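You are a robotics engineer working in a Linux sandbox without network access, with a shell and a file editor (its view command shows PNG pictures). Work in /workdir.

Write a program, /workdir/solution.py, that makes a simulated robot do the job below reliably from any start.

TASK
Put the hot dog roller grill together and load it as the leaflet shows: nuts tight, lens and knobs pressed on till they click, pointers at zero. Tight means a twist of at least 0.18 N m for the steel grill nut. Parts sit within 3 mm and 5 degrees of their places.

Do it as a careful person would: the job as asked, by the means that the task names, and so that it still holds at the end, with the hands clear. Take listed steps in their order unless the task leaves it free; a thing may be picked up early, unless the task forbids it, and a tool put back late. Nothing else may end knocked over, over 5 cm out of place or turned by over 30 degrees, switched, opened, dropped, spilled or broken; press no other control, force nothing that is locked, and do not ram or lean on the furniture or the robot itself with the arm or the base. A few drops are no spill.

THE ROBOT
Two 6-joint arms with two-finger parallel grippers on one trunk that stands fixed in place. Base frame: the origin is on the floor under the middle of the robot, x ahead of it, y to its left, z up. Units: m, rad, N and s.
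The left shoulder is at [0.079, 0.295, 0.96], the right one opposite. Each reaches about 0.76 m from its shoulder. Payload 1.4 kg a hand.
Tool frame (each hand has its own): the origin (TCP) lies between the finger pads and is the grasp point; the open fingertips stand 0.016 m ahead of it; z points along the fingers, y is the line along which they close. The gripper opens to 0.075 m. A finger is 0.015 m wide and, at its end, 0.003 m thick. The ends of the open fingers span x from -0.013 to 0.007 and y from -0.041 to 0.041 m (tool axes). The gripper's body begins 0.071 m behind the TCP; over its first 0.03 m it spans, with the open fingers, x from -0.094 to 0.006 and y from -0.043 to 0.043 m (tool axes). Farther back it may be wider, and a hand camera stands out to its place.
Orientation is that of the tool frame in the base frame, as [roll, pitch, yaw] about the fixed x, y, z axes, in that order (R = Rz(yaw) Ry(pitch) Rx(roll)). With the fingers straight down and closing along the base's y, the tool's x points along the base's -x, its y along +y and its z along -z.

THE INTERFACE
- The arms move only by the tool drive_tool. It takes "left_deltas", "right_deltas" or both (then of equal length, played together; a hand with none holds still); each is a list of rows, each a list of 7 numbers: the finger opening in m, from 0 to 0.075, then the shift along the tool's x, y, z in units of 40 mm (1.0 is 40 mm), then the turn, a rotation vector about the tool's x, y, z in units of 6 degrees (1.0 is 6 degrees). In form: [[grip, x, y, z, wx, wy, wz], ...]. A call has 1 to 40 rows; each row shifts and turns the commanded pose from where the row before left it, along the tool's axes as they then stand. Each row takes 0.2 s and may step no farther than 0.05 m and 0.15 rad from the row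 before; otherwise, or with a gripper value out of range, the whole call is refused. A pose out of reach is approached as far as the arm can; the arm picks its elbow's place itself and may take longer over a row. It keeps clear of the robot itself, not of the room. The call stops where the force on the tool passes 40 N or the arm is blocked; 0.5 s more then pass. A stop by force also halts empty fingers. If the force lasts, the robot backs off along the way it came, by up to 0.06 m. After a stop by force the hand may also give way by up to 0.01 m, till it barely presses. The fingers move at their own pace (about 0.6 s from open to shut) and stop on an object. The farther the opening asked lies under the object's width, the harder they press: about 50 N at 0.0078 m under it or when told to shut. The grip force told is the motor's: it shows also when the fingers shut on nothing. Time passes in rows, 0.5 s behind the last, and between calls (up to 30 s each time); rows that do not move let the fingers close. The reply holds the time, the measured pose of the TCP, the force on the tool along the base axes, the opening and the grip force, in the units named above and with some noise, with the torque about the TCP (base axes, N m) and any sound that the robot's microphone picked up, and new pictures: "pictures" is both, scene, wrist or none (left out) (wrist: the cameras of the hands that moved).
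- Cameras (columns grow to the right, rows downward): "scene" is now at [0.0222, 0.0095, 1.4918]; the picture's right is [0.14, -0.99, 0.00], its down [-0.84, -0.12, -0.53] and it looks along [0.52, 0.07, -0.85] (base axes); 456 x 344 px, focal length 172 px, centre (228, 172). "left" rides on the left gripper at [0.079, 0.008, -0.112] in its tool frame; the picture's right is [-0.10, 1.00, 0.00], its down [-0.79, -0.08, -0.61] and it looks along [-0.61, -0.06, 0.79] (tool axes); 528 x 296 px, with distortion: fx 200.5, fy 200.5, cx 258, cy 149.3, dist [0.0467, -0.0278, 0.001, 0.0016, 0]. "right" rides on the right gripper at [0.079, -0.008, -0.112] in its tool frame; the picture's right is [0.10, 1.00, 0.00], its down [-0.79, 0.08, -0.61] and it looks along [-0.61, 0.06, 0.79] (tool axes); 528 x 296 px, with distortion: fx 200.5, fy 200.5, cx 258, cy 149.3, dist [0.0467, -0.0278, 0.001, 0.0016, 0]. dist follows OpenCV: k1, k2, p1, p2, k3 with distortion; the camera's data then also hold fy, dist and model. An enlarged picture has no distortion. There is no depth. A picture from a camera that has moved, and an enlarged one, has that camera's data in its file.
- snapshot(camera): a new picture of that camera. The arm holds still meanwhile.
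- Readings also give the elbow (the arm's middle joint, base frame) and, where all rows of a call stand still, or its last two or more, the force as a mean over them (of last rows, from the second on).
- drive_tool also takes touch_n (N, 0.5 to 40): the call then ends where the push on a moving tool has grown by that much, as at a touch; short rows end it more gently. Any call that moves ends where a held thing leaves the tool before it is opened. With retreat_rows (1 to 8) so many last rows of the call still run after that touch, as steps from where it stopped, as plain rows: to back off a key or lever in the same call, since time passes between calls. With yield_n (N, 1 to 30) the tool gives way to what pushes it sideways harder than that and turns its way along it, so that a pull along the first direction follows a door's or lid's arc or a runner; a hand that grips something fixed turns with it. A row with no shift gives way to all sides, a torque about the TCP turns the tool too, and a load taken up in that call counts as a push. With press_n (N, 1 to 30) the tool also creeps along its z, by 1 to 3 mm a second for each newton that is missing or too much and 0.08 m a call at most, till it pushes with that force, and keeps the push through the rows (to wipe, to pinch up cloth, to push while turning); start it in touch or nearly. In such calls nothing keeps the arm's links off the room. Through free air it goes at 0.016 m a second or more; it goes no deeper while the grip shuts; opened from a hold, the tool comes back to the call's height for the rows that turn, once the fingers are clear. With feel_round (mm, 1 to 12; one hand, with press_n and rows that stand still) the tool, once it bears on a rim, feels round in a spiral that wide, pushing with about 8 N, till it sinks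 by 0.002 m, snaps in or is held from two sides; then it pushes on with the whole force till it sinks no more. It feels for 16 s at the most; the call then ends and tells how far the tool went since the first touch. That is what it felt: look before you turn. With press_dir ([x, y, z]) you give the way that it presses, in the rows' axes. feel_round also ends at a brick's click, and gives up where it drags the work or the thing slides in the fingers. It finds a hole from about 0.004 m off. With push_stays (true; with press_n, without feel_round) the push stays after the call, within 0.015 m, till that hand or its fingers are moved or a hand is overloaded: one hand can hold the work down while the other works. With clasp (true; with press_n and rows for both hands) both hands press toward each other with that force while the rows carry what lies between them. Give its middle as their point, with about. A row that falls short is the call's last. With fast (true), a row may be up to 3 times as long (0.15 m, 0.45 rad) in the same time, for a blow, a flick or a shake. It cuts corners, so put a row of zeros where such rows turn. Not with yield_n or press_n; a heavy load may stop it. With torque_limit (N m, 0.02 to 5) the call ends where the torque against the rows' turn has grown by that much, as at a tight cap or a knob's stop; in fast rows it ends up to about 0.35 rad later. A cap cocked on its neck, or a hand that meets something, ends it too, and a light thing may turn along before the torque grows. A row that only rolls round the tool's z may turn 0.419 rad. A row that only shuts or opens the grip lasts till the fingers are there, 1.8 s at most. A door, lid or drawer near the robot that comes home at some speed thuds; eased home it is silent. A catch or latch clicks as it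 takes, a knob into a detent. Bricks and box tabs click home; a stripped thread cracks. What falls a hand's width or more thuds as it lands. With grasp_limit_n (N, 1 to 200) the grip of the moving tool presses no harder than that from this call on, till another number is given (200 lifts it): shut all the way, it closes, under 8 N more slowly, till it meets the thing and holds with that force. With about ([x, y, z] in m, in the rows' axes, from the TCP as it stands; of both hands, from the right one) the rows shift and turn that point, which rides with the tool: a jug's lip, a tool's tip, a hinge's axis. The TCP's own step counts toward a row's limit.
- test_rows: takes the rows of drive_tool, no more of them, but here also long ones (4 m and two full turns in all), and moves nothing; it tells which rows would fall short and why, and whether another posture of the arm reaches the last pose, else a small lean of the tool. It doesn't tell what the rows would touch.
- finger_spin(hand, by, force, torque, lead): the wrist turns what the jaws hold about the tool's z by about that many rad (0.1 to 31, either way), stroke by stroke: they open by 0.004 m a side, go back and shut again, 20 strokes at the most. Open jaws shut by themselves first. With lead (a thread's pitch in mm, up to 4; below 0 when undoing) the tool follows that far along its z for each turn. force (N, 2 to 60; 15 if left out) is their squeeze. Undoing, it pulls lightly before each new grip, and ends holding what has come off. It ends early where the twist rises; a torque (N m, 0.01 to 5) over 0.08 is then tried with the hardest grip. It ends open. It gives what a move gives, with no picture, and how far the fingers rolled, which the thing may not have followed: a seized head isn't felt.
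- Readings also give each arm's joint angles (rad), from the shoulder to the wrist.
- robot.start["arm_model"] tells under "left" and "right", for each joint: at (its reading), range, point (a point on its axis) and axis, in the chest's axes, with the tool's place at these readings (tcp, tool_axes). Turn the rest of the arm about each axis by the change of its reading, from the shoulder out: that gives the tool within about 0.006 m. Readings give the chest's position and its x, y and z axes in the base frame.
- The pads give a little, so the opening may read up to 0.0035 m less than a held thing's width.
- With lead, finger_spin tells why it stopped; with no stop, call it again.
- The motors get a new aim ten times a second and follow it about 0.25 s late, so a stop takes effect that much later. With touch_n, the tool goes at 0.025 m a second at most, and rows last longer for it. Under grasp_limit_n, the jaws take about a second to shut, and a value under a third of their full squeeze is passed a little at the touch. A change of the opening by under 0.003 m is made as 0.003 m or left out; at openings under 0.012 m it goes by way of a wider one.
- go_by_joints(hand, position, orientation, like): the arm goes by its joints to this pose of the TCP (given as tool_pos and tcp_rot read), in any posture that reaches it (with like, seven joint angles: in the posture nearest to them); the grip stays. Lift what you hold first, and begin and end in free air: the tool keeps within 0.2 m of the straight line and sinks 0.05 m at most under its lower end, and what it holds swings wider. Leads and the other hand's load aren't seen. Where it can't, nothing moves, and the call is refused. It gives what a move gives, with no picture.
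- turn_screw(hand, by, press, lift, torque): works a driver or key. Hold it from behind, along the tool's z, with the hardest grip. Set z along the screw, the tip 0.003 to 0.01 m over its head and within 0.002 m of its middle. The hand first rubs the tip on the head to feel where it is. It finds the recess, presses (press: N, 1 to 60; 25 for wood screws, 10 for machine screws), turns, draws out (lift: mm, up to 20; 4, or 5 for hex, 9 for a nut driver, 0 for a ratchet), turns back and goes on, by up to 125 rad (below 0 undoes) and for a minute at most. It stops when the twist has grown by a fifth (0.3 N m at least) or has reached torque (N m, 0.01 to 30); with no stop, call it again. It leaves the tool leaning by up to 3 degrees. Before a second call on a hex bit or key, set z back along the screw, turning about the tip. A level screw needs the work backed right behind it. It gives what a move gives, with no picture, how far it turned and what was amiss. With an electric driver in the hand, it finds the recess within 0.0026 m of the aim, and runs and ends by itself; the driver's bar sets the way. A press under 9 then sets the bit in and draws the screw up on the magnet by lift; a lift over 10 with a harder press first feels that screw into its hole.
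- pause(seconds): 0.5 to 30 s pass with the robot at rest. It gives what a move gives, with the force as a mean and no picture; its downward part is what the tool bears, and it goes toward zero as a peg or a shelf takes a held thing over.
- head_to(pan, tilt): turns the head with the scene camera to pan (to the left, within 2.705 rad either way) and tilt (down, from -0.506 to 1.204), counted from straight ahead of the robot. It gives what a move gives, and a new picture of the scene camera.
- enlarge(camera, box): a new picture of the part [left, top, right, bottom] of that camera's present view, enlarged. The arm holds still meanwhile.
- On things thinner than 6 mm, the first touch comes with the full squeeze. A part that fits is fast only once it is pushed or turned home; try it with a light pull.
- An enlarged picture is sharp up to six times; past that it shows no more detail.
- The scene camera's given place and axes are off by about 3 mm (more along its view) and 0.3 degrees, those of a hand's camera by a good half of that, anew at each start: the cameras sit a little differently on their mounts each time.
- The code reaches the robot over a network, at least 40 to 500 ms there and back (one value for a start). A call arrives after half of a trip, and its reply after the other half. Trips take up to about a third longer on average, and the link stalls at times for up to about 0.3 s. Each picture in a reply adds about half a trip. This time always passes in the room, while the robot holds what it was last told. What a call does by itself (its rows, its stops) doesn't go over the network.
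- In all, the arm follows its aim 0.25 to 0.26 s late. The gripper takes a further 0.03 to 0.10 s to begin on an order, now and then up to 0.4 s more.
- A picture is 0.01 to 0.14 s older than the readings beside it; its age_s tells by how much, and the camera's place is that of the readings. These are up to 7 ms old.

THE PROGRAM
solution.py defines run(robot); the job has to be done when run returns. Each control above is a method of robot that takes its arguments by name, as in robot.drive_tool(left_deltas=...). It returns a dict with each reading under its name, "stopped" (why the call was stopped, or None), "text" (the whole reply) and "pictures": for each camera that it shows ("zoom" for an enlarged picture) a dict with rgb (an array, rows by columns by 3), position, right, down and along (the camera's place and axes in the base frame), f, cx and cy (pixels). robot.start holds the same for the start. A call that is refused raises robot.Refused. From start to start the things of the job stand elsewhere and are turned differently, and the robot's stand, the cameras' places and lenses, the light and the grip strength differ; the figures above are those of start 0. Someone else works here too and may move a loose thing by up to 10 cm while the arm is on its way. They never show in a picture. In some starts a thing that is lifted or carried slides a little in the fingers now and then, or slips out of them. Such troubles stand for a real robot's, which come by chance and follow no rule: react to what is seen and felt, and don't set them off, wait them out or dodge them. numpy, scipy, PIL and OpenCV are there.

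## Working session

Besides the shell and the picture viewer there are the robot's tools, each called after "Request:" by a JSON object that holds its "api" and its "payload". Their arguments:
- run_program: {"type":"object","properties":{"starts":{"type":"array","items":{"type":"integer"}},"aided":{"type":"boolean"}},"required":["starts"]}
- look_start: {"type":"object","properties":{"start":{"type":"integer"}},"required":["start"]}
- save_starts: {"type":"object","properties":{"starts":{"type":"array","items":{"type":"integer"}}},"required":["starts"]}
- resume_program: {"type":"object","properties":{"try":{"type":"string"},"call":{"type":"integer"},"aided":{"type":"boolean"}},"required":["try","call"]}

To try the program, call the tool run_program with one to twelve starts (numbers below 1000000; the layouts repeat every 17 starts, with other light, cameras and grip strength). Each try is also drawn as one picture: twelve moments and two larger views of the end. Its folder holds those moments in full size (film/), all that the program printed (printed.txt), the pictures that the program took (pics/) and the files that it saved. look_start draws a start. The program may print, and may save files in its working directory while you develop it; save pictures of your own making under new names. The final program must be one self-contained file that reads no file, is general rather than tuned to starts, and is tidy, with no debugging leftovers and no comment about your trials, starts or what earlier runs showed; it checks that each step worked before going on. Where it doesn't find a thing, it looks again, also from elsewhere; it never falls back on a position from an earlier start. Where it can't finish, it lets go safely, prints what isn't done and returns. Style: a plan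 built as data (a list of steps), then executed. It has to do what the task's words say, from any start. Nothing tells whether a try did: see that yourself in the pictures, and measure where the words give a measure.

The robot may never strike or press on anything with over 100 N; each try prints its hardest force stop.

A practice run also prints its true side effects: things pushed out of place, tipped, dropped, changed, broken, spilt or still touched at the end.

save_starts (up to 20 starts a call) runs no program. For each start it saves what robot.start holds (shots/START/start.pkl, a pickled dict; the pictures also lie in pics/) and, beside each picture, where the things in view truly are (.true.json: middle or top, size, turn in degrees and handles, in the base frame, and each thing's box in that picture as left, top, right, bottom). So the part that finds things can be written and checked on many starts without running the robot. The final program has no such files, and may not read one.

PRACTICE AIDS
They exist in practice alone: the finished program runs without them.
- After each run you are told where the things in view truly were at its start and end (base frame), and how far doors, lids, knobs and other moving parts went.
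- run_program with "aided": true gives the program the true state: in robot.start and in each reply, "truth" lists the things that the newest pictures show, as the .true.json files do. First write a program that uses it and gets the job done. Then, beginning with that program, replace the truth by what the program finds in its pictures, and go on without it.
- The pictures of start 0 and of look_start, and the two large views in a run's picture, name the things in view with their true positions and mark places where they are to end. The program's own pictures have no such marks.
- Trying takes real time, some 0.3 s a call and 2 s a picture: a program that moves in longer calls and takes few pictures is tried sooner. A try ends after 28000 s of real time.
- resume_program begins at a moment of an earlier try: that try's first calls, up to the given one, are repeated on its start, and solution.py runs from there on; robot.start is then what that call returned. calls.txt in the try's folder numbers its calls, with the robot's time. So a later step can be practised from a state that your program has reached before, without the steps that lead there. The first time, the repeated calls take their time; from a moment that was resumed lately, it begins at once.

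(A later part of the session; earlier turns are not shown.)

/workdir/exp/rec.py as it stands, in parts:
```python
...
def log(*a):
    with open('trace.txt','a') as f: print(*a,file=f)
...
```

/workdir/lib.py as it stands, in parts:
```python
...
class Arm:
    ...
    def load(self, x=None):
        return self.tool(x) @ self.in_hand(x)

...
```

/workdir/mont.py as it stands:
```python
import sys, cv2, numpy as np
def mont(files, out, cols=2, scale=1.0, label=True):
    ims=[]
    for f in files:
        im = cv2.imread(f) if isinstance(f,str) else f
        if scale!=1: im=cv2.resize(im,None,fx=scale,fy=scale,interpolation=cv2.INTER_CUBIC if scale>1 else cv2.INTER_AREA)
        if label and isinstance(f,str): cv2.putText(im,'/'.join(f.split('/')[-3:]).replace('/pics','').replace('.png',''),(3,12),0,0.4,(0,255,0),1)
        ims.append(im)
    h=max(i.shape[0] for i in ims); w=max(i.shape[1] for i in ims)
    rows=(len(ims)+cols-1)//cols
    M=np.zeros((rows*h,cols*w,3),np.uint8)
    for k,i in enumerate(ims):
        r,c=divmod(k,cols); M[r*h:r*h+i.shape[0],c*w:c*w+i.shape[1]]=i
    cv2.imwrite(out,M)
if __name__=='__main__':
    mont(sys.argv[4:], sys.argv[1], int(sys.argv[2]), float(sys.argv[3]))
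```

View /workdir/v/top.png

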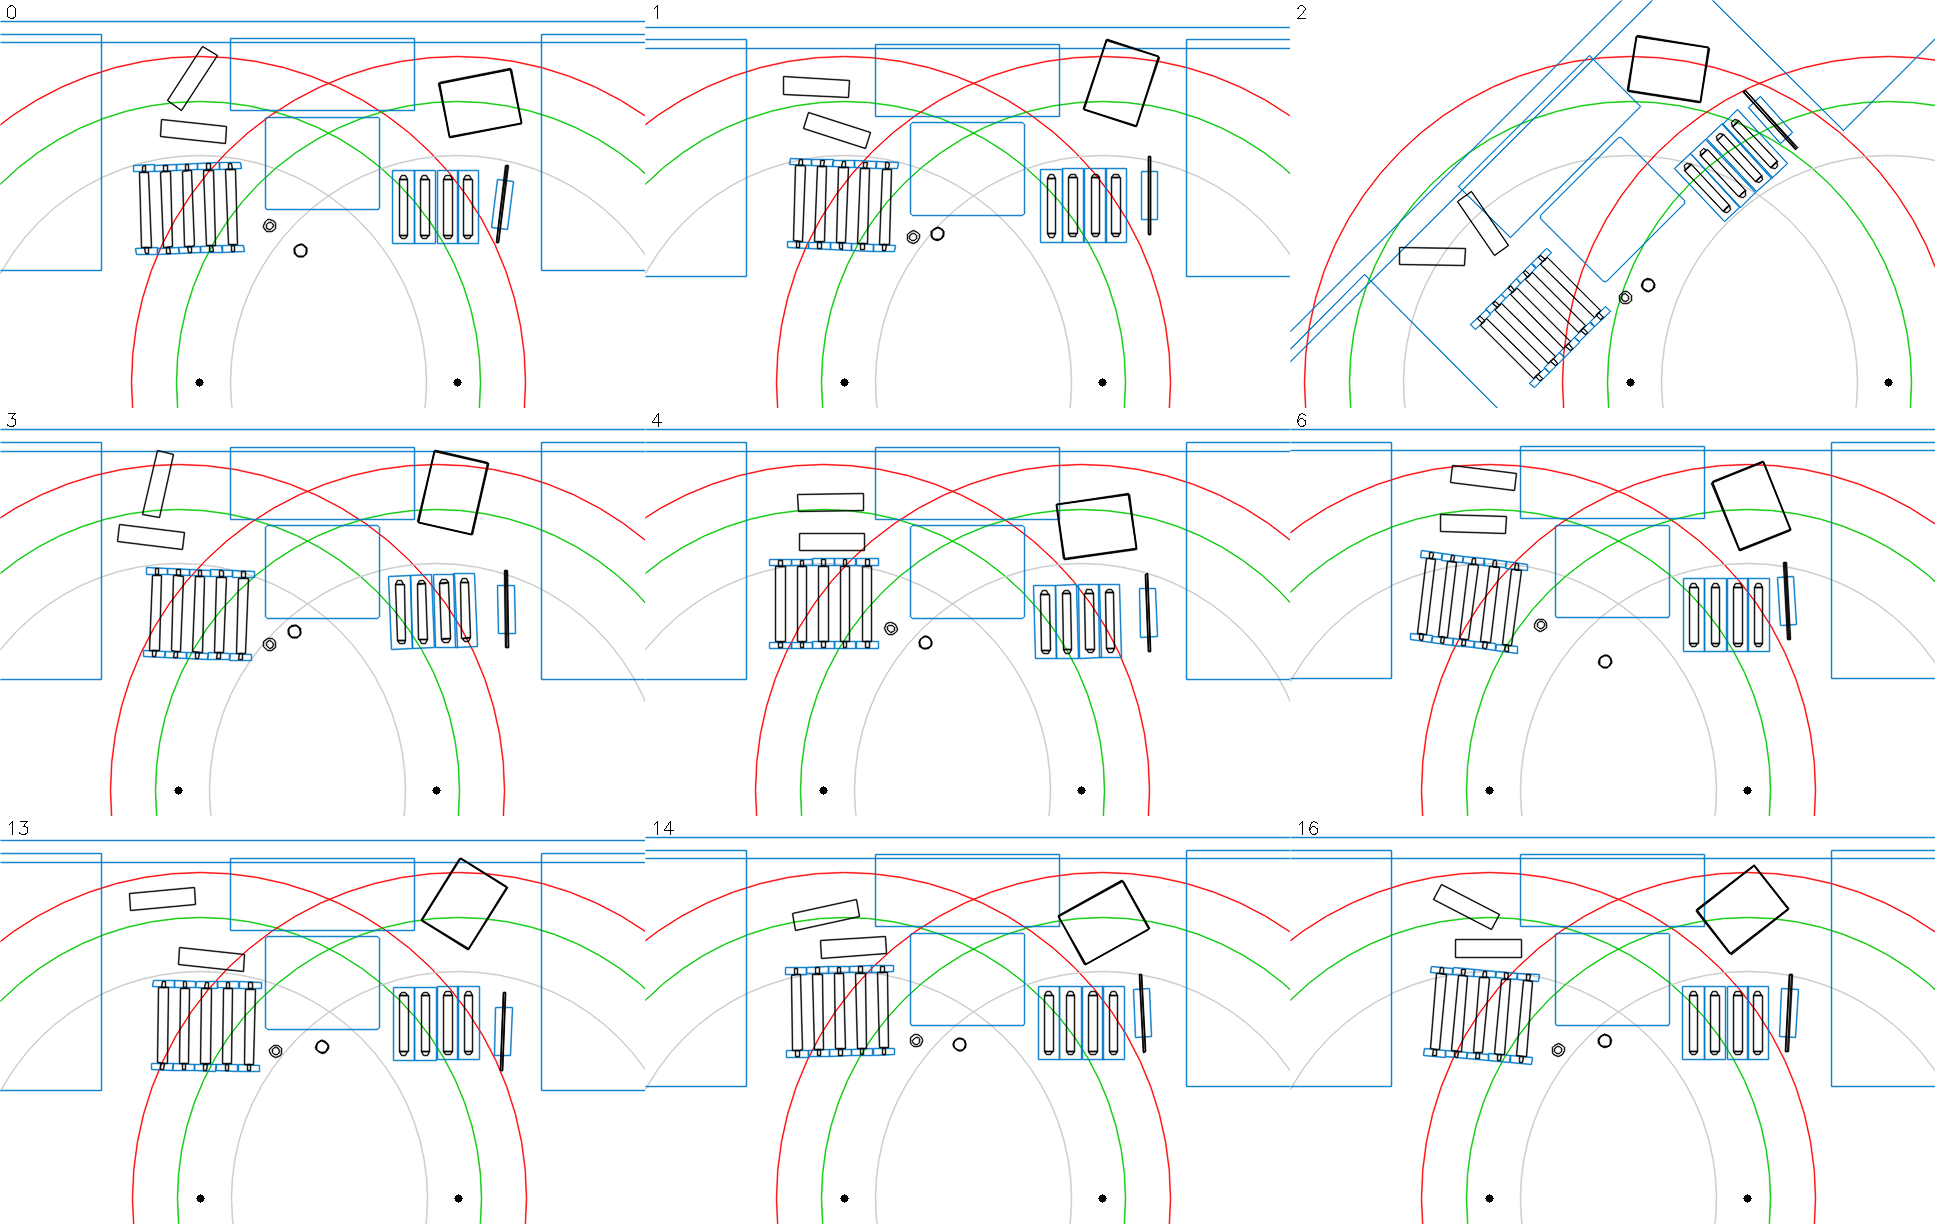

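Request:
{"api": "run_program", "payload": {"starts": [7,3,9]}}

```text
start 7: the program crashed; ended at 181 s after 111 calls; force stops 0; side effects: none; picture: runs/015_start7/film.png
truly, at the start (base frame, m): roller grill middle [0.57, 0.015, 0.795], turned -90.0 degrees; black drip pan middle [0.678, -0.287, 0.748], turned -165.0 degrees; grill roller middle [0.477, 0.396, 0.76], turned -1.0 degrees; grill roller middle [0.476, 0.346, 0.76], turned -1.0 degrees; grill roller middle [0.475, 0.296, 0.76], turned -1.0 degrees; grill roller middle [0.475, 0.246, 0.76], turned -1.0 degrees; grill roller middle [0.474, 0.194, 0.76], turned -1.0 degrees; axle cover middle [0.635, 0.252, 0.746], turned 9.0 degrees; axle cover middle [0.744, 0.392, 0.746], turned -163.0 degrees; splash guard middle [0.454, -0.39, 0.782], turned 4.0 degrees; smoked wiener middle [0.445, -0.169, 0.756], turned 0.0 degrees; smoked wiener middle [0.445, -0.219, 0.756], turned 0.0 degrees; smoked wiener middle [0.445, -0.272, 0.756], turned 0.0 degrees; smoked wiener middle [0.445, -0.319, 0.756], turned 0.0 degrees; steel grill nut middle [0.409, 0.143, 0.749], turned -99.0 degrees; grill knob middle [0.402, 0.078, 0.751], turned 98.0 degrees
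truly, at the end (base frame, m): roller grill middle [0.57, 0.015, 0.795], turned -90.0 degrees; black drip pan middle [0.595, 0.014, 0.793], turned -90.0 degrees; grill roller middle [0.477, 0.396, 0.76], turned -1.0 degrees; grill roller middle [0.656, 0.016, 0.816], turned -90.0 degrees; grill roller middle [0.625, 0.016, 0.816], turned -90.0 degrees; grill roller middle [0.475, 0.246, 0.76], turned -1.0 degrees; grill roller middle [0.474, 0.194, 0.76], turned -1.0 degrees; axle cover middle [0.635, 0.252, 0.746], turned 9.0 degrees; axle cover middle [0.744, 0.392, 0.746], turned -163.0 degrees; splash guard middle [0.454, -0.39, 0.782], turned 4.0 degrees; smoked wiener middle [0.445, -0.169, 0.756], turned 0.0 degrees; smoked wiener middle [0.445, -0.219, 0.756], turned 0.0 degrees; smoked wiener middle [0.445, -0.272, 0.756], turned 0.0 degrees; smoked wiener middle [0.445, -0.319, 0.756], turned 0.0 degrees; steel grill nut middle [0.409, 0.143, 0.749], turned -99.0 degrees; grill knob middle [0.402, 0.078, 0.751], turned 98.0 degrees
[1, 4, 2, 5, 2, 2, 1, 1]
drip pan right 5.0 True [26.7 0.7 45.5] yaw -90.0 78 19
roller left 4.7 True [85.1 -0.1 74.8] yaw -89.9 138 26
roller left 4.8 True [56.1 0.2 75.8] yaw -89.9 174 28
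Traceback (most recent call last):
  File "solution.py", line 1558, in run
    job.pick(g); ok=job.seat(g.arm,home); job.release(g.arm); g.thing.placed=True
    ~~~~~~~~^^^
  File "solution.py", line 1401, in pick
    raise Trouble(f"the {kind.name} isn't where it was")
<run_path>.Trouble: the roller isn't where it was

start 3: the program crashed; ended at 167 s after 99 calls; force stops 0; side effects: none; picture: runs/015_start3/film.png
truly, at the start (base frame, m): roller grill middle [0.569, -0.035, 0.795], turned -90.0 degrees; black drip pan middle [0.753, -0.339, 0.748], turned 167.0 degrees; grill roller middle [0.474, 0.353, 0.76], turned -2.0 degrees; grill roller middle [0.472, 0.303, 0.76], turned -2.0 degrees; grill roller middle [0.47, 0.253, 0.76], turned -2.0 degrees; grill roller middle [0.469, 0.203, 0.76], turned -2.0 degrees; grill roller middle [0.467, 0.152, 0.76], turned -2.0 degrees; axle cover middle [0.649, 0.364, 0.746], turned 173.0 degrees; axle cover middle [0.773, 0.347, 0.746], turned 77.0 degrees; splash guard middle [0.482, -0.463, 0.782], turned 1.0 degrees; smoked wiener middle [0.475, -0.217, 0.756], turned 2.0 degrees; smoked wiener middle [0.476, -0.267, 0.756], turned 2.0 degrees; smoked wiener middle [0.478, -0.32, 0.756], turned 2.0 degrees; smoked wiener middle [0.48, -0.367, 0.756], turned 2.0 degrees; steel grill nut middle [0.4, 0.088, 0.749], turned -24.0 degrees; grill knob middle [0.43, 0.03, 0.751], turned -86.0 degrees
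truly, at the end (base frame, m): roller grill middle [0.569, -0.035, 0.795], turned -90.0 degrees; black drip pan middle [0.596, -0.037, 0.793], turned -91.0 degrees; grill roller middle [0.474, 0.354, 0.76], turned -2.0 degrees; grill roller middle [0.471, 0.302, 0.76], turned -2.0 degrees; grill roller middle [0.47, 0.254, 0.76], turned -2.0 degrees; grill roller middle [0.469, 0.204, 0.76], turned -2.0 degrees; grill roller middle [0.656, -0.034, 0.816], turned -90.0 degrees; axle cover middle [0.649, 0.364, 0.746], turned 173.0 degrees; axle cover middle [0.773, 0.347, 0.746], turned 77.0 degrees; splash guard middle [0.482, -0.463, 0.782], turned 1.0 degrees; smoked wiener middle [0.475, -0.217, 0.756], turned 2.0 degrees; smoked wiener middle [0.476, -0.267, 0.756], turned 2.0 degrees; smoked wiener middle [0.478, -0.32, 0.756], turned 2.0 degrees; smoked wiener middle [0.48, -0.367, 0.756], turned 2.0 degrees; steel grill nut middle [0.4, 0.088, 0.749], turned -24.0 degrees; grill knob middle [0.43, 0.03, 0.751], turned -86.0 degrees
[1, 4, 2, 5, 2, 2, 1, 1]
pull drip pan right g inf cost -0.5 tilt 30 roll 87 [185.7 -303.5 0.0] yaw 167.4 way [-56 -2 0] to [145.3 -290.1 0.1] yaw 178.8
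  got [143.8 -291.2 -0.0] yaw 177.7
drip pan right 6.5 True [27.2 1.1 45.1] yaw -89.8 100 26
roller left 5.1 True [85.5 0.1 75.6] yaw -89.7 156 30
Traceback (most recent call last):
  File "solution.py", line 1558, in run
    job.pick(g); ok=job.seat(g.arm,home); job.release(g.arm); g.thing.placed=True
    ~~~~~~~~^^^
  File "solution.py", line 1408, in pick
    arm.move(shifted(arm.tool(), 0.035 * EZ), 0.008)
    ~~~~~~~~^^^^^^^^^^^^^^^^^^^^^^^^^^^^^^^^^^^^^^^^
  File "solution.py", line 1504, in move
    way=offset(self.tool(),T); r=_move(self,T,*a,**k)
                                 ~~~~~^^^^^^^^^^^^^^^
  File "solution.py", line 1003, in move
    self.drive(nudged(self.aim, np.outer(np.arange(1, count + 1) / count, way)), **options)
    ~~~~~~~~~~^^^^^^^^^^^^^^^^^^^^^^^^^^^^^^^^^^^^^^^^^^^^^^^^^^^^^^^^^^^^^^^^^^^^^^^^^^^^^
  File "solution.py", line 968, in drive
    raise Trouble(self.reply["stopped"])
<run_path>.Trouble: stopped in row 5 (left hand): the held thing left the tool; the commanded pose is now the measured one

start 9: the program crashed; ended at 543 s after 319 calls; force stops 0; side effects: none; picture: runs/015_start9/film.png
truly, at the start (base frame, m): roller grill middle [0.57, 0.015, 0.795], turned -90.0 degrees; black drip pan middle [0.688, -0.305, 0.748], turned 115.0 degrees; grill roller middle [0.461, 0.446, 0.76], turned 5.0 degrees; grill roller middle [0.465, 0.396, 0.76], turned 5.0 degrees; grill roller middle [0.469, 0.346, 0.76], turned 5.0 degrees; grill roller middle [0.473, 0.296, 0.76], turned 5.0 degrees; grill roller middle [0.478, 0.245, 0.76], turned 5.0 degrees; axle cover middle [0.627, 0.304, 0.746], turned -8.0 degrees; axle cover middle [0.731, 0.368, 0.746], turned -157.0 degrees; splash guard middle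 [0.456, -0.412, 0.782], turned 5.0 degrees; smoked wiener middle [0.462, -0.178, 0.756], turned 1.0 degrees; smoked wiener middle [0.463, -0.228, 0.756], turned 1.0 degrees; smoked wiener middle [0.464, -0.281, 0.756], turned 1.0 degrees; smoked wiener middle [0.465, -0.328, 0.756], turned 1.0 degrees; steel grill nut middle [0.37, 0.183, 0.749], turned 134.0 degrees; grill knob middle [0.392, 0.096, 0.751], turned -63.0 degrees
truly, at the end (base frame, m): roller grill middle [0.57, 0.015, 0.795], turned -90.0 degrees; black drip pan middle [0.594, 0.012, 0.793], turned 90.0 degrees; grill roller middle [0.656, 0.016, 0.816], turned -90.0 degrees; grill roller middle [0.566, 0.015, 0.816], turned -90.0 degrees; grill roller middle [0.626, 0.016, 0.816], turned -90.0 degrees; grill roller middle [0.596, 0.015, 0.816], turned -90.0 degrees; grill roller middle [0.536, 0.015, 0.816], turned -90.0 degrees; axle cover middle [0.595, 0.127, 0.831], turned -90.0 degrees; axle cover middle [0.684, 0.32, 0.746], turned -127.0 degrees; splash guard middle [0.456, -0.412, 0.782], turned 5.0 degrees; smoked wiener middle [0.462, -0.178, 0.756], turned 1.0 degrees; smoked wiener middle [0.463, -0.228, 0.756], turned 1.0 degrees; smoked wiener middle [0.464, -0.281, 0.756], turned 1.0 degrees; smoked wiener middle [0.465, -0.328, 0.756], turned 1.0 degrees; steel grill nut middle [0.37, 0.183, 0.749], turned 134.0 degrees; grill knob middle [0.392, 0.096, 0.751], turned -63.0 degrees
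[1, 4, 2, 5, 2, 2, 1, 1]
pull drip pan right g inf cost 3.4 tilt 30 roll -59 [117.0 -319.6 -0.1] yaw 115.4 way [-104 -19 0] to [48.5 -360.8 -0.0] yaw 88.3
  got [47.8 -356.8 -0.1] yaw 91.9
pull drip pan right g inf cost -1.1 tilt 35 roll 86 [47.8 -356.8 -0.1] yaw 91.9 way [40 -9 0] to [68.8 -350.9 -0.1] yaw 80.1
  got [77.0 -349.9 0.1] yaw 81.4
drip pan right 5.7 True [26.6 0.9 45.2] yaw -90.0 136 33
roller left 5.2 True [84.8 0.8 76.5] yaw -89.9 196 38
roller left 5.6 True [55.7 -0.6 75.8] yaw -90.0 232 41
roller left 4.8 True [26.0 0.4 75.4] yaw -89.9 265 43
roller left 4.3 True [-5.4 -0.8 76.9] yaw -90.6 316 48
roller left 5.3 True [-34.8 0.8 76.1] yaw -90.1 352 50
pull axle cover left g inf cost -1.9 tilt 30 roll 80 [57.1 290.0 -0.0] yaw 82.2 way [55 -8 0] to [82.1 281.7 -0.0] yaw 53.7
  got [69.9 287.5 -0.0] yaw 70.5
axle cover left 7.3 True [26.3 112.2 84.4] yaw -0.2 419 56
pull axle cover left g inf cost 2.8 tilt 45 roll -92 [160.4 353.0 -0.0] yaw 113.4 way [-60 -47 0] to [143.6 324.5 -0.0] yaw 150.6
  got [121.6 315.0 -0.1] yaw 132.3
pull axle cover left g 13.3 cost 1.3 tilt 40 roll 81 [121.6 315.0 -0.1] yaw 132.3 way [-23 -12 0] to [107.3 305.4 -0.1] yaw 140.2
  got [105.8 305.6 -0.1] yaw 139.6
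pull axle cover left g 11.7 cost 1.0 tilt 35 roll -91 [105.8 305.6 -0.1] yaw 139.6 way [11 23 0] to [109.7 322.0 -0.0] yaw 147.6
  got [107.1 307.9 -0.1] yaw 141.5
pull axle cover left g 11.6 cost 1.0 tilt 35 roll -91 [107.1 307.9 -0.1] yaw 141.5 way [10 24 0] to [110.4 324.4 -0.1] yaw 149.5
  got [108.0 309.4 -0.1] yaw 143.0
pull axle cover left g 11.5 cost 1.1 tilt 35 roll 80 [108.0 309.4 -0.1] yaw 143.0 way [16 21 0] to [114.3 322.9 -0.1] yaw 152.8
  got [122.8 319.2 -0.0] yaw 148.0
Traceback (most recent call last):
  File "solution.py", line 1558, in run
    job.pick(g); ok=job.seat(g.arm,home); job.release(g.arm); g.thing.placed=True
    ~~~~~~~~^^^
  File "solution.py", line 1410, in pick
    raise Trouble(f"the {kind.name} isn't in the hand")
<run_path>.Trouble: the axle cover isn't in the hand
```

```bash
cd /workdir && for s in 7 3; do echo "--- $s"; tail -n 14 runs/015_start$s/trace.txt | cut -c1-210; done; echo "--- 9"; tail -n 12 runs/015_start9/trace.txt | cut -c1-210; ls runs/015_start7/o_* | tail -2; ls runs/015_start9/o_* | tail -3;  ls runs/015_start3/o_* | tail -2
```

```text
--- 7
#98   mv l way [-0 -1 2] miss [-0.6 -0.3 0.6 0.0 0.0 0.1] lead [-1 -2 -3] F [-1.3 0.8 -1.6] M [-0.02 0.04 0.01] w 21.0
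#99   mv l way [-1 -0 1] miss [-0.6 -0.4 0.3 0.0 0.0 -0.0] lead [-1 -2 -3] F [-1.8 0.9 -1.7] M [0.00 -0.01 -0.01] w 21.0
#100   mv l way [-1 -0 0] miss [-0.7 -0.3 0.3 0.0 0.0 0.0] lead [-1 -2 -3] F [0.1 -0.2 -1.3] M [0.04 -0.04 -0.01] w 21.0
#101   mv l way [-1 -0 0] miss [-0.7 -0.3 0.3 0.0 0.0 0.0] lead [-2 -2 -2] F [-1.0 -0.2 -1.4] M [-0.03 -0.03 0.05] w 21.0
#102   mv l way [-1 -0 -10] miss [-0.3 0.9 -3.1 0.0 0.0 0.1] lead [-2 -3 -2] F [-1.5 0.7 -0.4] M [-0.01 0.01 0.03] w 21.0 push [0.0 0.0 0.0]
#103   mv l way [-0 1 -7] miss [-0.2 1.1 -3.2 0.1 0.1 0.1] lead [-2 -3 -2] F [1.4 -0.9 -1.1] M [0.02 0.03 -0.01] w 21.0 push [-0.0 -0.0 -0.0]
#104   mv l way [-0 1 -7] miss [-0.4 1.2 -4.1 0.1 0.1 0.2] lead [-2 -3 -2] F [-1.7 0.4 0.6] M [0.03 0.02 0.04] w 21.0 push [-0.0 -0.0 -0.0]
#105   mv l way [-0 1 -6] miss [0.4 0.3 0.1 -0.0 -0.1 -0.0] lead [-2 -3 -2] F [-0.8 0.4 -0.6] M [0.05 -0.02 0.07] w 21.0 push [-0.0 -0.0 -1.2]
#106   mv l way [0 0 0] miss [0.4 -0.2 0.1 -0.1 -0.1 -0.1] lead [-2 -3 -2] F [1.8 -1.5 1.2] M [-0.15 0.01 0.00] w 21.0 push [-0.0 -0.0 -2.4]
#108  jaws l 27.0 -> 27.0 f 0 moved [0.1 -0.0 0.3 -0.0 -0.0 0.0] F [-0.2 0.1 0.0]
#109   mv l way [-20 9 27] miss [-1.0 -1.9 2.9 -0.2 -0.3 -0.0] lead [0 0 0] F [2.5 -1.6 -1.0] M [0.01 0.03 0.00] w 27.0
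#109 == roller left 4.8 True [56.1 0.2 75.8] yaw -89.9 174 28
#110  swing l q [7 33 101 31 90 6] miss [1.1 -0.9 -2.0 0.1 -0.0 0.2] t 181
#111 SEE l roller FAIL share 0.38 n 121 off [0.9 5.1 0.4 0.2 -0.1 -0.4] sd [1.62 0.16 0.80 0.40 0.34 0.18] tool [0.0 0.0 0.0 0.0 0.0 0.0] 0.3s
--- 3
#86   mv l way [-1 1 -11] miss [-0.5 -0.5 -4.1 0.1 0.3 -0.1] lead [-2 -0 0] F [2.0 -0.7 -1.0] M [0.01 0.01 -0.06] w 20.7 push [0.0 0.0 0.0]
#87   mv l way [-0 -0 -7] miss [1.5 -1.7 0.1 -0.1 -0.4 -0.4] lead [-2 -0 0] F [0.0 0.3 -1.5] M [0.03 0.02 -0.02] w 20.7 push [-0.0 -0.0 -1.2]
#88   mv l way [2 -2 -7] miss [0.6 -1.1 -0.7 -0.2 -0.1 -0.3] lead [-2 -0 0] F [0.4 -0.2 -0.2] M [-0.06 0.01 0.00] w 20.7 push [-0.0 -0.0 -1.2]
#89   mv l way [1 -1 -1] miss [1.1 -0.1 0.4 0.1 -0.4 -0.3] lead [-2 -0 0] F [1.4 0.1 0.8] M [-0.08 0.00 -0.08] w 20.7 push [-0.0 -0.0 -2.4]
#91  jaws l 27.0 -> 26.6 f 0 moved [-0.1 0.1 -0.2 0.0 -0.0 -0.0] F [-0.4 -0.1 -0.5]
#92   mv l way [-18 18 25] miss [0.4 -0.4 5.4 -0.3 -0.6 -0.1] lead [0 0 0] F [2.2 -0.8 -0.8] M [0.03 0.00 0.02] w 26.6
#92 == roller left 5.1 True [85.5 0.1 75.6] yaw -89.7 156 30
#93  swing l q [-0 28 108 24 89 -1] miss [0.1 1.1 2.6 0.1 -0.3 0.3] t 162
#94 SEE l roller ok share 0.60 n 117 off [-1.1 3.5 -1.0 0.1 0.3 0.0] sd [1.64 0.10 0.79 0.45 0.33 0.10] tool [0.6 -0.7 0.8 -0.1 -0.2 -0.0] 0.3s
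#95   mv l way [5 5 -20] miss [-0.7 0.9 -1.1 0.2 0.4 0.1] lead [0 0 0] F [-1.1 -0.7 0.2] M [-0.02 0.01 0.02] w 35.8
#96   mv l way [5 1 -22] miss [2.3 -0.8 0.7 -0.1 -0.4 0.0] lead [-1 1 -1] F [-1.3 0.2 0.9] M [-0.01 0.04 -0.01] w 35.8
#97   mv l way [2 -1 1] miss [-1.0 -0.8 0.6 -0.1 -0.1 -0.1] lead [1 0 -0] F [0.5 0.3 0.1] M [0.02 0.05 0.01] w 35.8
#98  jaws l 0.0 -> 21.0 f 50 moved [0.1 -0.5 -0.0 -0.2 0.0 0.0] F [0.8 0.4 0.5]
#99 STOPPED stopped in row 5 (left hand): the held thing left the tool; the commanded pose is now the measured one
--- 9
#308   mv l way [3 12 -6] miss [-2.2 7.0 -6.1 0.5 0.9 1.0] lead [3 -2 -1] F [-4.0 -0.4 3.2] M [0.02 -0.03 -0.01] w 0.0 push [-0.0 -0.0 -2.0]
#309   mv l way [3 14 -6] miss [-2.1 7.4 -6.1 0.5 0.8 1.0] lead [3 -2 -1] F [-3.1 -1.5 2.8] M [0.01 -0.07 -0.01] w 0.0 push [-0.0 -0.0 -2.0]
#310   mv l way [-2 -3 30] miss [-2.8 -1.3 1.9 -0.1 0.8 0.0] lead [3 -2 -1] F [0.7 -0.1 0.2] M [-0.01 0.01 0.01] w 0.0
#311  swing l q [-57 -18 114 80 90 0] miss [-0.7 -0.7 -2.3 -0.6 0.4 0.0] t 531
#312 ==   got [122.8 319.2 -0.0] yaw 148.0
#313  swing l q [-15 54 75 23 57 -49] miss [4.6 -1.9 -3.3 -0.6 -0.7 -0.3] t 537
#314 SEE l cover ok share 0.80 n 199 off [0.4 -0.0 0.3 -0.0 -0.1 -0.0] sd [0.32 0.23 0.12 0.17 0.11 0.06] tool [-0.2 0.0 -0.2 0.0 0.0 0.0] 0.0s
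#315   mv l way [18 -13 -19] miss [3.9 -1.9 -3.0 -0.4 -0.2 0.3] lead [0 0 0] F [-1.2 -0.4 0.6] M [0.01 0.03 0.00] w 71.9
#316   mv l way [16 -11 -19] miss [1.0 -0.1 -1.0 -0.1 -0.0 -0.1] lead [3 -1 -2] F [-2.1 0.1 0.6] M [0.01 -0.01 0.01] w 71.9
#317  jaws l 0.0 -> 38.9 f 51 moved [2.6 1.0 0.8 0.2 -0.5 0.3] F [1.1 0.1 0.4]
#318   mv l way [0 0 35] miss [0.3 0.6 3.8 0.1 0.0 -0.0] lead [3 -1 -2] F [-2.2 -0.7 -0.5] M [0.00 0.03 0.01] w 40.3
#319 SEE l cover FAIL share 0.27 n 225 off [-0.2 -0.4 0.0 1.3 1.4 3.9] sd [1.09 0.73 0.28 0.26 0.23 0.07] tool [0.0 0.0 0.0 0.0 0.0 0.0] 0.3s
runs/015_start7/o_0095_roller.jpg
runs/015_start7/o_0111_roller.jpg
runs/015_start9/o_0303_cover.jpg
runs/015_start9/o_0314_cover.jpg
runs/015_start9/o_0319_cover.jpg
runs/015_start3/o_0079_roller.jpg
runs/015_start3/o_0094_roller.jpg
```

```bash
cd /workdir && python3 mont.py v/m.png 2 1 runs/015_start7/o_0111_roller.jpg runs/015_start9/o_0314_cover.jpg runs/015_start9/o_0319_cover.jpg runs/015_start3/o_0094_roller.jpg
```

```text
(no output)
```

View /workdir/v/m.png

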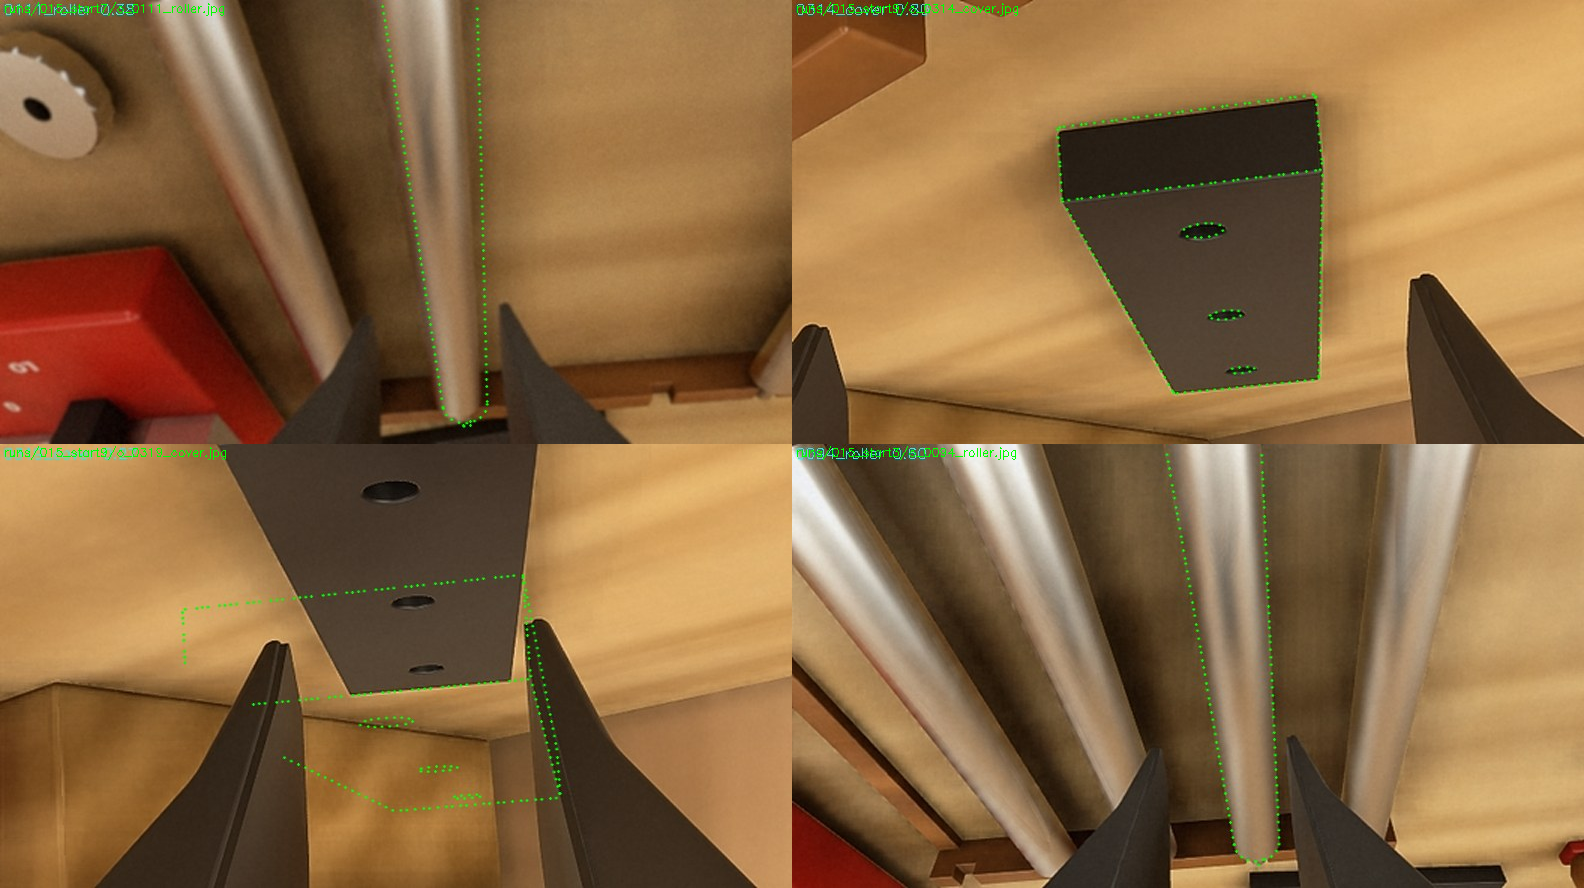

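```bash
cd /workdir && cat > rep.py <<'EOF'
import sys,pickle
d=sys.argv[1]; want=[int(a) for a in sys.argv[2:]]
with open(f'/workdir/runs/{d}/log.pkl','rb') as f:
    while True:
        try: n,name,k,r=pickle.load(f)
        except EOFError: break
        if n in want:
            print(n,name,{a:(b if 'deltas' not in a else len(b)) for a,b in k.items()}); print('   ',' | '.join(l for l in r['text'].split('\n') if not any(w in l for w in('elbow','chest','joint','head pan')))[:900])
EOF
python3 rep.py 015_start3 98 99; python3 rep.py 015_start9 317 318; grep -h "SEE" runs/015_start*/trace.txt | awk '{print $4,$7}' | sort | awk '{a[$1]=a[$1]" "$2} END{for(k in a) print k,a[k]}'; sed -n '/pull axle cover left g inf cost -1.9/,/axle cover left 7.3/p' runs/015_start9/trace.txt | cut -c1-190
```

```text
98 drive_tool {'left_deltas': 1, 'grasp_limit_n': 200}
    t: 165.7 | left_tool_pos: [0.4721, 0.305, 0.7758] | left_tcp_rot: [-3.14, 0.352, 3.137] | left_contact_force: [0.8, 0.4, 0.5] | left_mean force: [0.44, 0.05, 0.53] | left_moment: [-0.05, 0.07, 0.0] | left_gripper_width: 0.021 | left_gripper_force: 50.2 | right_tool_pos: [0.1485, -0.4338, 0.9962] | right_tcp_rot: [3.14, 0.047, 2.147] | right_contact_force: [0.1, -0.5, -0.6] | right_mean force: [0.12, -0.45, 0.15] | right_moment: [-0.01, -0.03, 0.02] | right_gripper_width: 0.0064 | right_gripper_force: 0.0
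99 drive_tool {'left_deltas': 5}
    t: 167.4 | left_tool_pos: [0.4761, 0.3049, 0.8102] | left_tcp_rot: [-3.14, 0.36, 3.137] | left_contact_force: [1.6, -0.3, -0.8] | left_moment: [0.03, -0.02, -0.02] | left_gripper_width: 0.0 | left_gripper_force: 39.1 | right_tool_pos: [0.1485, -0.4338, 0.9962] | right_tcp_rot: [3.14, 0.047, 2.147] | right_contact_force: [-0.1, 0.4, 0.0] | right_moment: [-0.04, 0.0, -0.01] | right_gripper_width: 0.0064 | right_gripper_force: 0.1 | stopped in row 5 (left hand): the held thing left the tool; the commanded pose is now the measured one
317 drive_tool {'left_deltas': 1, 'grasp_limit_n': 200}
    t: 541.0 | left_tool_pos: [0.6302, 0.3619, 0.7515] | left_tcp_rot: [3.094, 0.744, 2.397] | left_contact_force: [1.1, 0.1, 0.4] | left_mean force: [-0.13, 0.1, 0.94] | left_moment: [0.01, 0.09, -0.02] | left_gripper_width: 0.0389 | left_gripper_force: 51.4 | right_tool_pos: [0.1454, -0.4333, 0.9982] | right_tcp_rot: [3.14, 0.047, 2.145] | right_contact_force: [-0.3, 0.3, -0.7] | right_mean force: [-0.07, -0.24, 0.05] | right_moment: [0.01, 0.04, -0.03] | right_gripper_width: 0.0066 | right_gripper_force: 0.1
318 drive_tool {'left_deltas': 6}
    t: 543.1 | left_tool_pos: [0.6299, 0.3615, 0.7827] | left_tcp_rot: [3.095, 0.745, 2.398] | left_contact_force: [-2.2, -0.7, -0.5] | left_moment: [0.0, 0.03, 0.01] | left_gripper_width: 0.0403 | left_gripper_force: 0.0 | right_tool_pos: [0.1454, -0.4334, 0.9982] | right_tcp_rot: [3.14, 0.047, 2.145] | right_contact_force: [0.0, 0.0, 0.0] | right_moment: [0.0, 0.01, -0.01] | right_gripper_width: 0.0066 | right_gripper_force: 0.0
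pan  0.50 0.50 0.61 0.63 0.64 0.64 0.65 0.65 0.71 0.71 0.73 0.76 0.76 0.77 0.84
roller  0.29 0.38 0.38 0.41 0.42 0.50 0.58 0.59 0.60 0.60 0.61 0.63 0.65 0.66 0.70 0.73 0.74 0.75 0.75 0.76 0.76 0.76 0.76 0.77 0.78 0.78 0.78 0.79 0.80 0.81 0.82 0.83 0.89 0.89 0.91 0.91
grill  0.54 0.56 0.57 0.58 0.60 0.61 0.62 0.64 0.64 0.65 0.65 0.65 0.66 0.66 0.66 0.66 0.67 0.68 0.68 0.68 0.68 0.69 0.70 0.70 0.71 0.71 0.71 0.71 0.71 0.72 0.72 0.72 0.72 0.73 0.73 0.73 0.73 0.74 0.74 0.74 0.76 0.77 0.78 0.78 0.79 0.82 0.83 0.86 0.87 0.89
cover  0.27 0.60 0.62 0.65 0.80 0.81 0.83 0.84 0.85 0.88 0.93 0.93
fingers  0.77 0.85 0.86 0.87 0.88 0.89
#216 == pull axle cover left g inf cost -1.9 tilt 30 roll 80 [57.1 290.0 -0.0] yaw 82.2 way [55 -8 0] to [82.1 281.7 -0.0] yaw 53.7
#217  swing l q [-11 46 90 18 87 79] miss [1.9 1.0 -4.2 -0.2 0.1 0.6] t 362
#218 SEE l cover ok share 0.93 n 185 off [1.5 2.4 -2.7 0.1 0.1 -0.1] sd [0.30 0.26 0.42 0.27 0.24 0.18] tool [0.5 -0.6 2.2 -0.1 -0.3 -0.1] 0.0s
#219   mv l way [16 6 -37] miss [4.1 0.9 -1.9 0.1 -0.3 0.4] lead [0 0 0] F [-3.4 -0.3 0.6] M [-0.01 -0.03 0.02] w 0.0
#220   mv l way [4 1 -2] miss [0.9 -1.3 -1.7 -0.3 -0.0 -0.3] lead [3 1 -1] F [-1.5 -0.4 0.7] M [-0.02 0.02 0.02] w 0.0
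#221   mv l way [1 -1 -14] miss [5.5 -1.2 4.8 -0.4 -1.4 -0.3] lead [3 1 -1] F [-0.6 -0.2 -0.1] M [0.02 0.00 -0.03] w 0.0 push [-0.0 -0.0 -2.0]
#222   mv l way [24 -4 5] miss [21.8 -3.6 4.8 0.3 -5.0 -0.3] lead [3 1 -1] F [-6.2 0.6 5.5] M [-0.01 0.04 -0.05] w 0.0 push [-0.0 -0.0 -2.0]
#223   mv l way [41 -6 5] miss [31.6 -7.1 4.7 0.6 -7.6 -0.5] lead [3 1 -1] F [-10.9 0.7 9.4] M [0.05 0.05 0.10] w 0.0 push [-0.0 -0.0 -2.0]
#224   mv l way [50 -10 5] miss [24.8 -10.4 4.6 0.1 -5.8 -0.5] lead [3 1 -1] F [-8.1 1.4 6.6] M [-0.01 0.01 -0.01] w 0.0 push [-0.0 -0.0 -2.0]
#225   mv l way [-4 1 30] miss [-1.9 -0.5 2.3 -0.2 0.4 -0.1] lead [3 1 -1] F [0.7 -0.6 0.2] M [-0.04 -0.01 -0.02] w 0.0
#226  swing l q [-57 -18 115 80 90 0] miss [0.9 -0.0 -0.5 -0.5 0.3 -0.2] t 377
#227 ==   got [69.9 287.5 -0.0] yaw 70.5
#228  swing l q [11 67 44 52 130 56] miss [2.0 4.1 -18.4 1.0 -0.0 0.9] t 384
#229 SEE l cover ok share 0.83 n 280 off [2.3 4.2 -0.4 0.5 -0.4 0.3] sd [0.14 0.17 0.14 0.09 0.17 0.06] tool [-0.2 -1.0 0.5 -0.2 0.1 -0.1] 0.4s
#230   mv l way [12 21 -36] miss [3.6 23.0 -29.1 3.3 -1.0 3.8] lead [0 0 0] F [-5.8 -1.2 9.4] M [-1.12 0.66 -0.26] w 72.6
#231   mv l way [12 36 -45] miss [-3.7 -5.2 2.4 -1.7 0.9 -1.0] lead [3 16 -20] F [0.0 -3.1 4.7] M [0.09 0.18 0.10] w 72.6
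#232   mv l way [-4 -5 2] miss [-4.0 -6.5 2.5 -2.1 1.4 -1.4] lead [-0 12 -19] F [-0.2 -2.7 3.9] M [0.06 0.11 0.06] w 72.6
#233   mv l way [-4 -7 2] miss [-2.9 -7.0 2.1 -2.1 1.9 -1.5] lead [-3 8 -17] F [1.1 -1.8 2.7] M [0.04 0.11 0.04] w 72.3
#234   mv l way [-3 -7 2] miss [-2.9 -6.5 2.2 -1.9 1.7 -1.5] lead [-5 3 -16] F [1.0 -0.4 1.7] M [0.08 0.04 -0.01] w 72.3
#235   mv l way [-3 -7 2] miss [-2.7 -4.3 2.3 -2.0 1.8 -1.2] lead [-7 -2 -14] F [1.6 1.5 2.4] M [0.02 0.07 -0.04] w 72.3
#236   mv l way [-3 -4 2] miss [-1.1 -3.0 2.3 -1.5 1.7 -1.2] lead [-9 -5 -12] F [0.3 0.8 1.1] M [0.11 0.02 -0.08] w 72.3
#237  jaws l 0.0 -> 39.3 f 50 moved [-3.8 -0.4 -0.3 -0.2 1.1 -0.1] F [-0.1 0.4 0.1]
#238   mv l way [0 0 35] miss [13.2 2.3 15.4 -0.2 -2.7 -0.0] lead [-10 -7 -11] F [-0.6 1.2 -1.6] M [0.07 -0.02 0.01] w 39.3
#239 SEE l cover ok share 0.65 n 254 off [0.2 -0.1 0.5 0.1 -0.9 0.7] sd [0.13 0.10 0.06 0.08 0.10 0.12] tool [0.0 -0.0 0.0 -0.0 -0.0 0.0] 0.3s
#240  swing l q [21 43 76 20 106 8] miss [6.3 -2.2 3.6 -0.5 -1.1 -0.0] t 401
#241 SEE l cover ok share 0.60 n 194 off [0.0 0.0 0.0 0.0 0.0 -0.0] sd [0.10 0.12 0.07 0.11 0.05 0.11] tool [0.0 0.0 0.0 0.0 -0.0 -0.0] 0.3s
#241 SEE l grill ok share 0.78 n 59 off [-0.1 -0.0 0.6 -0.0 -0.0 -0.0] sd [0.61 0.28 0.40 0.18 0.12 0.19] tool [0.1 0.0 -0.6 0.0 0.0 0.0] 0.0s
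#242   mv l way [3 -3 -14] miss [1.8 -0.7 -3.4 -0.2 -0.1 -0.3] lead [0 0 0] F [0.2 -0.5 0.0] M [0.00 0.03 0.00] w 39.3
#243   mv l way [2 -1 -10] miss [1.6 -0.0 -0.8 -0.1 0.0 -0.1] lead [1 -1 -3] F [0.8 0.2 -0.9] M [0.02 0.04 0.02] w 39.3
#244   mv l way [2 -0 -1] miss [1.7 -0.3 2.0 -0.2 -0.3 -0.2] lead [3 -1 -3] F [-2.9 1.6 -1.3] M [-0.02 -0.02 -0.01] w 39.3
#245   mv l way [2 -0 2] miss [0.7 0.6 1.3 -0.2 -0.1 0.4] lead [4 -1 -2] F [1.4 -1.0 -2.2] M [0.00 0.01 0.00] w 39.3
#246 SEE l cover ok share 0.62 n 194 off [-0.0 0.0 0.0 0.0 0.0 -0.0] sd [0.09 0.11 0.06 0.10 0.05 0.10] tool [-0.0 0.0 0.0 0.0 0.0 -0.0] 0.3s
#246 SEE l grill ok share 0.78 n 72 off [0.2 -0.2 0.3 -0.0 -0.0 -0.0] sd [0.47 0.25 0.32 0.17 0.13 0.19] tool [-0.1 0.2 -0.3 0.0 0.0 0.0] 0.0s
#247   mv l way [1 0 1] miss [0.8 -0.0 1.6 -0.3 -0.1 0.3] lead [4 -1 -2] F [-1.6 1.1 -0.6] M [0.01 0.03 0.04] w 39.3
#248   mv l way [1 -0 2] miss [-0.6 0.3 0.0 0.1 0.2 0.3] lead [4 -1 -1] F [0.4 0.7 -0.4] M [-0.02 -0.02 0.02] w 39.3
#249   mv l way [-1 0 0] miss [-0.3 0.1 0.7 0.1 0.2 -0.1] lead [4 -1 -1] F [-1.6 0.7 -1.1] M [-0.02 -0.04 -0.02] w 39.3
#250   mv l way [-0 0 -9] miss [-2.1 1.0 -4.9 0.3 0.4 0.0] lead [4 -1 -1] F [-1.3 0.0 2.0] M [0.01 0.07 -0.05] w 39.3 push [0.0 0.0 0.0]
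#251   mv l way [-2 1 -7] miss [-2.1 0.3 -7.0 0.1 0.5 -0.1] lead [4 -1 -1] F [-1.8 0.2 0.6] M [-0.01 0.02 -0.03] w 39.3 push [-0.0 -0.0 -1.2]
#252   mv l way [-2 0 -7] miss [-0.0 -0.1 -3.6 0.1 0.2 0.0] lead [4 -1 -1] F [-0.1 0.2 -0.6] M [0.03 -0.03 0.01] w 39.3 push [-0.0 -0.0 -2.4]
#253   mv l way [-0 -0 -7] miss [0.3 -0.3 2.7 -0.2 -0.4 0.1] lead [4 -1 -1] F [0.2 0.0 2.7] M [0.00 -0.01 -0.01] w 39.3 push [-0.0 -0.0 -2.4]
#254   mv l way [0 -0 -7] miss [0.1 -0.2 4.4 -0.0 -0.6 0.2] lead [4 -1 -1] F [0.7 -0.3 0.2] M [-0.02 -0.06 -0.02] w 39.3 push [-0.0 -0.0 -2.4]
#256  jaws l 45.0 -> 45.2 f 1 moved [-1.2 0.7 -0.8 0.1 -0.0 0.0] F [0.9 -1.1 -0.1]
#257   mv l way [-25 0 24] miss [-0.3 -0.9 1.3 -0.2 0.0 0.1] lead [0 0 0] F [0.4 -1.7 0.6] M [0.01 0.00 0.01] w 45.2
#257 == axle cover left 7.3 True [26.3 112.2 84.4] yaw -0.2 419 56
```

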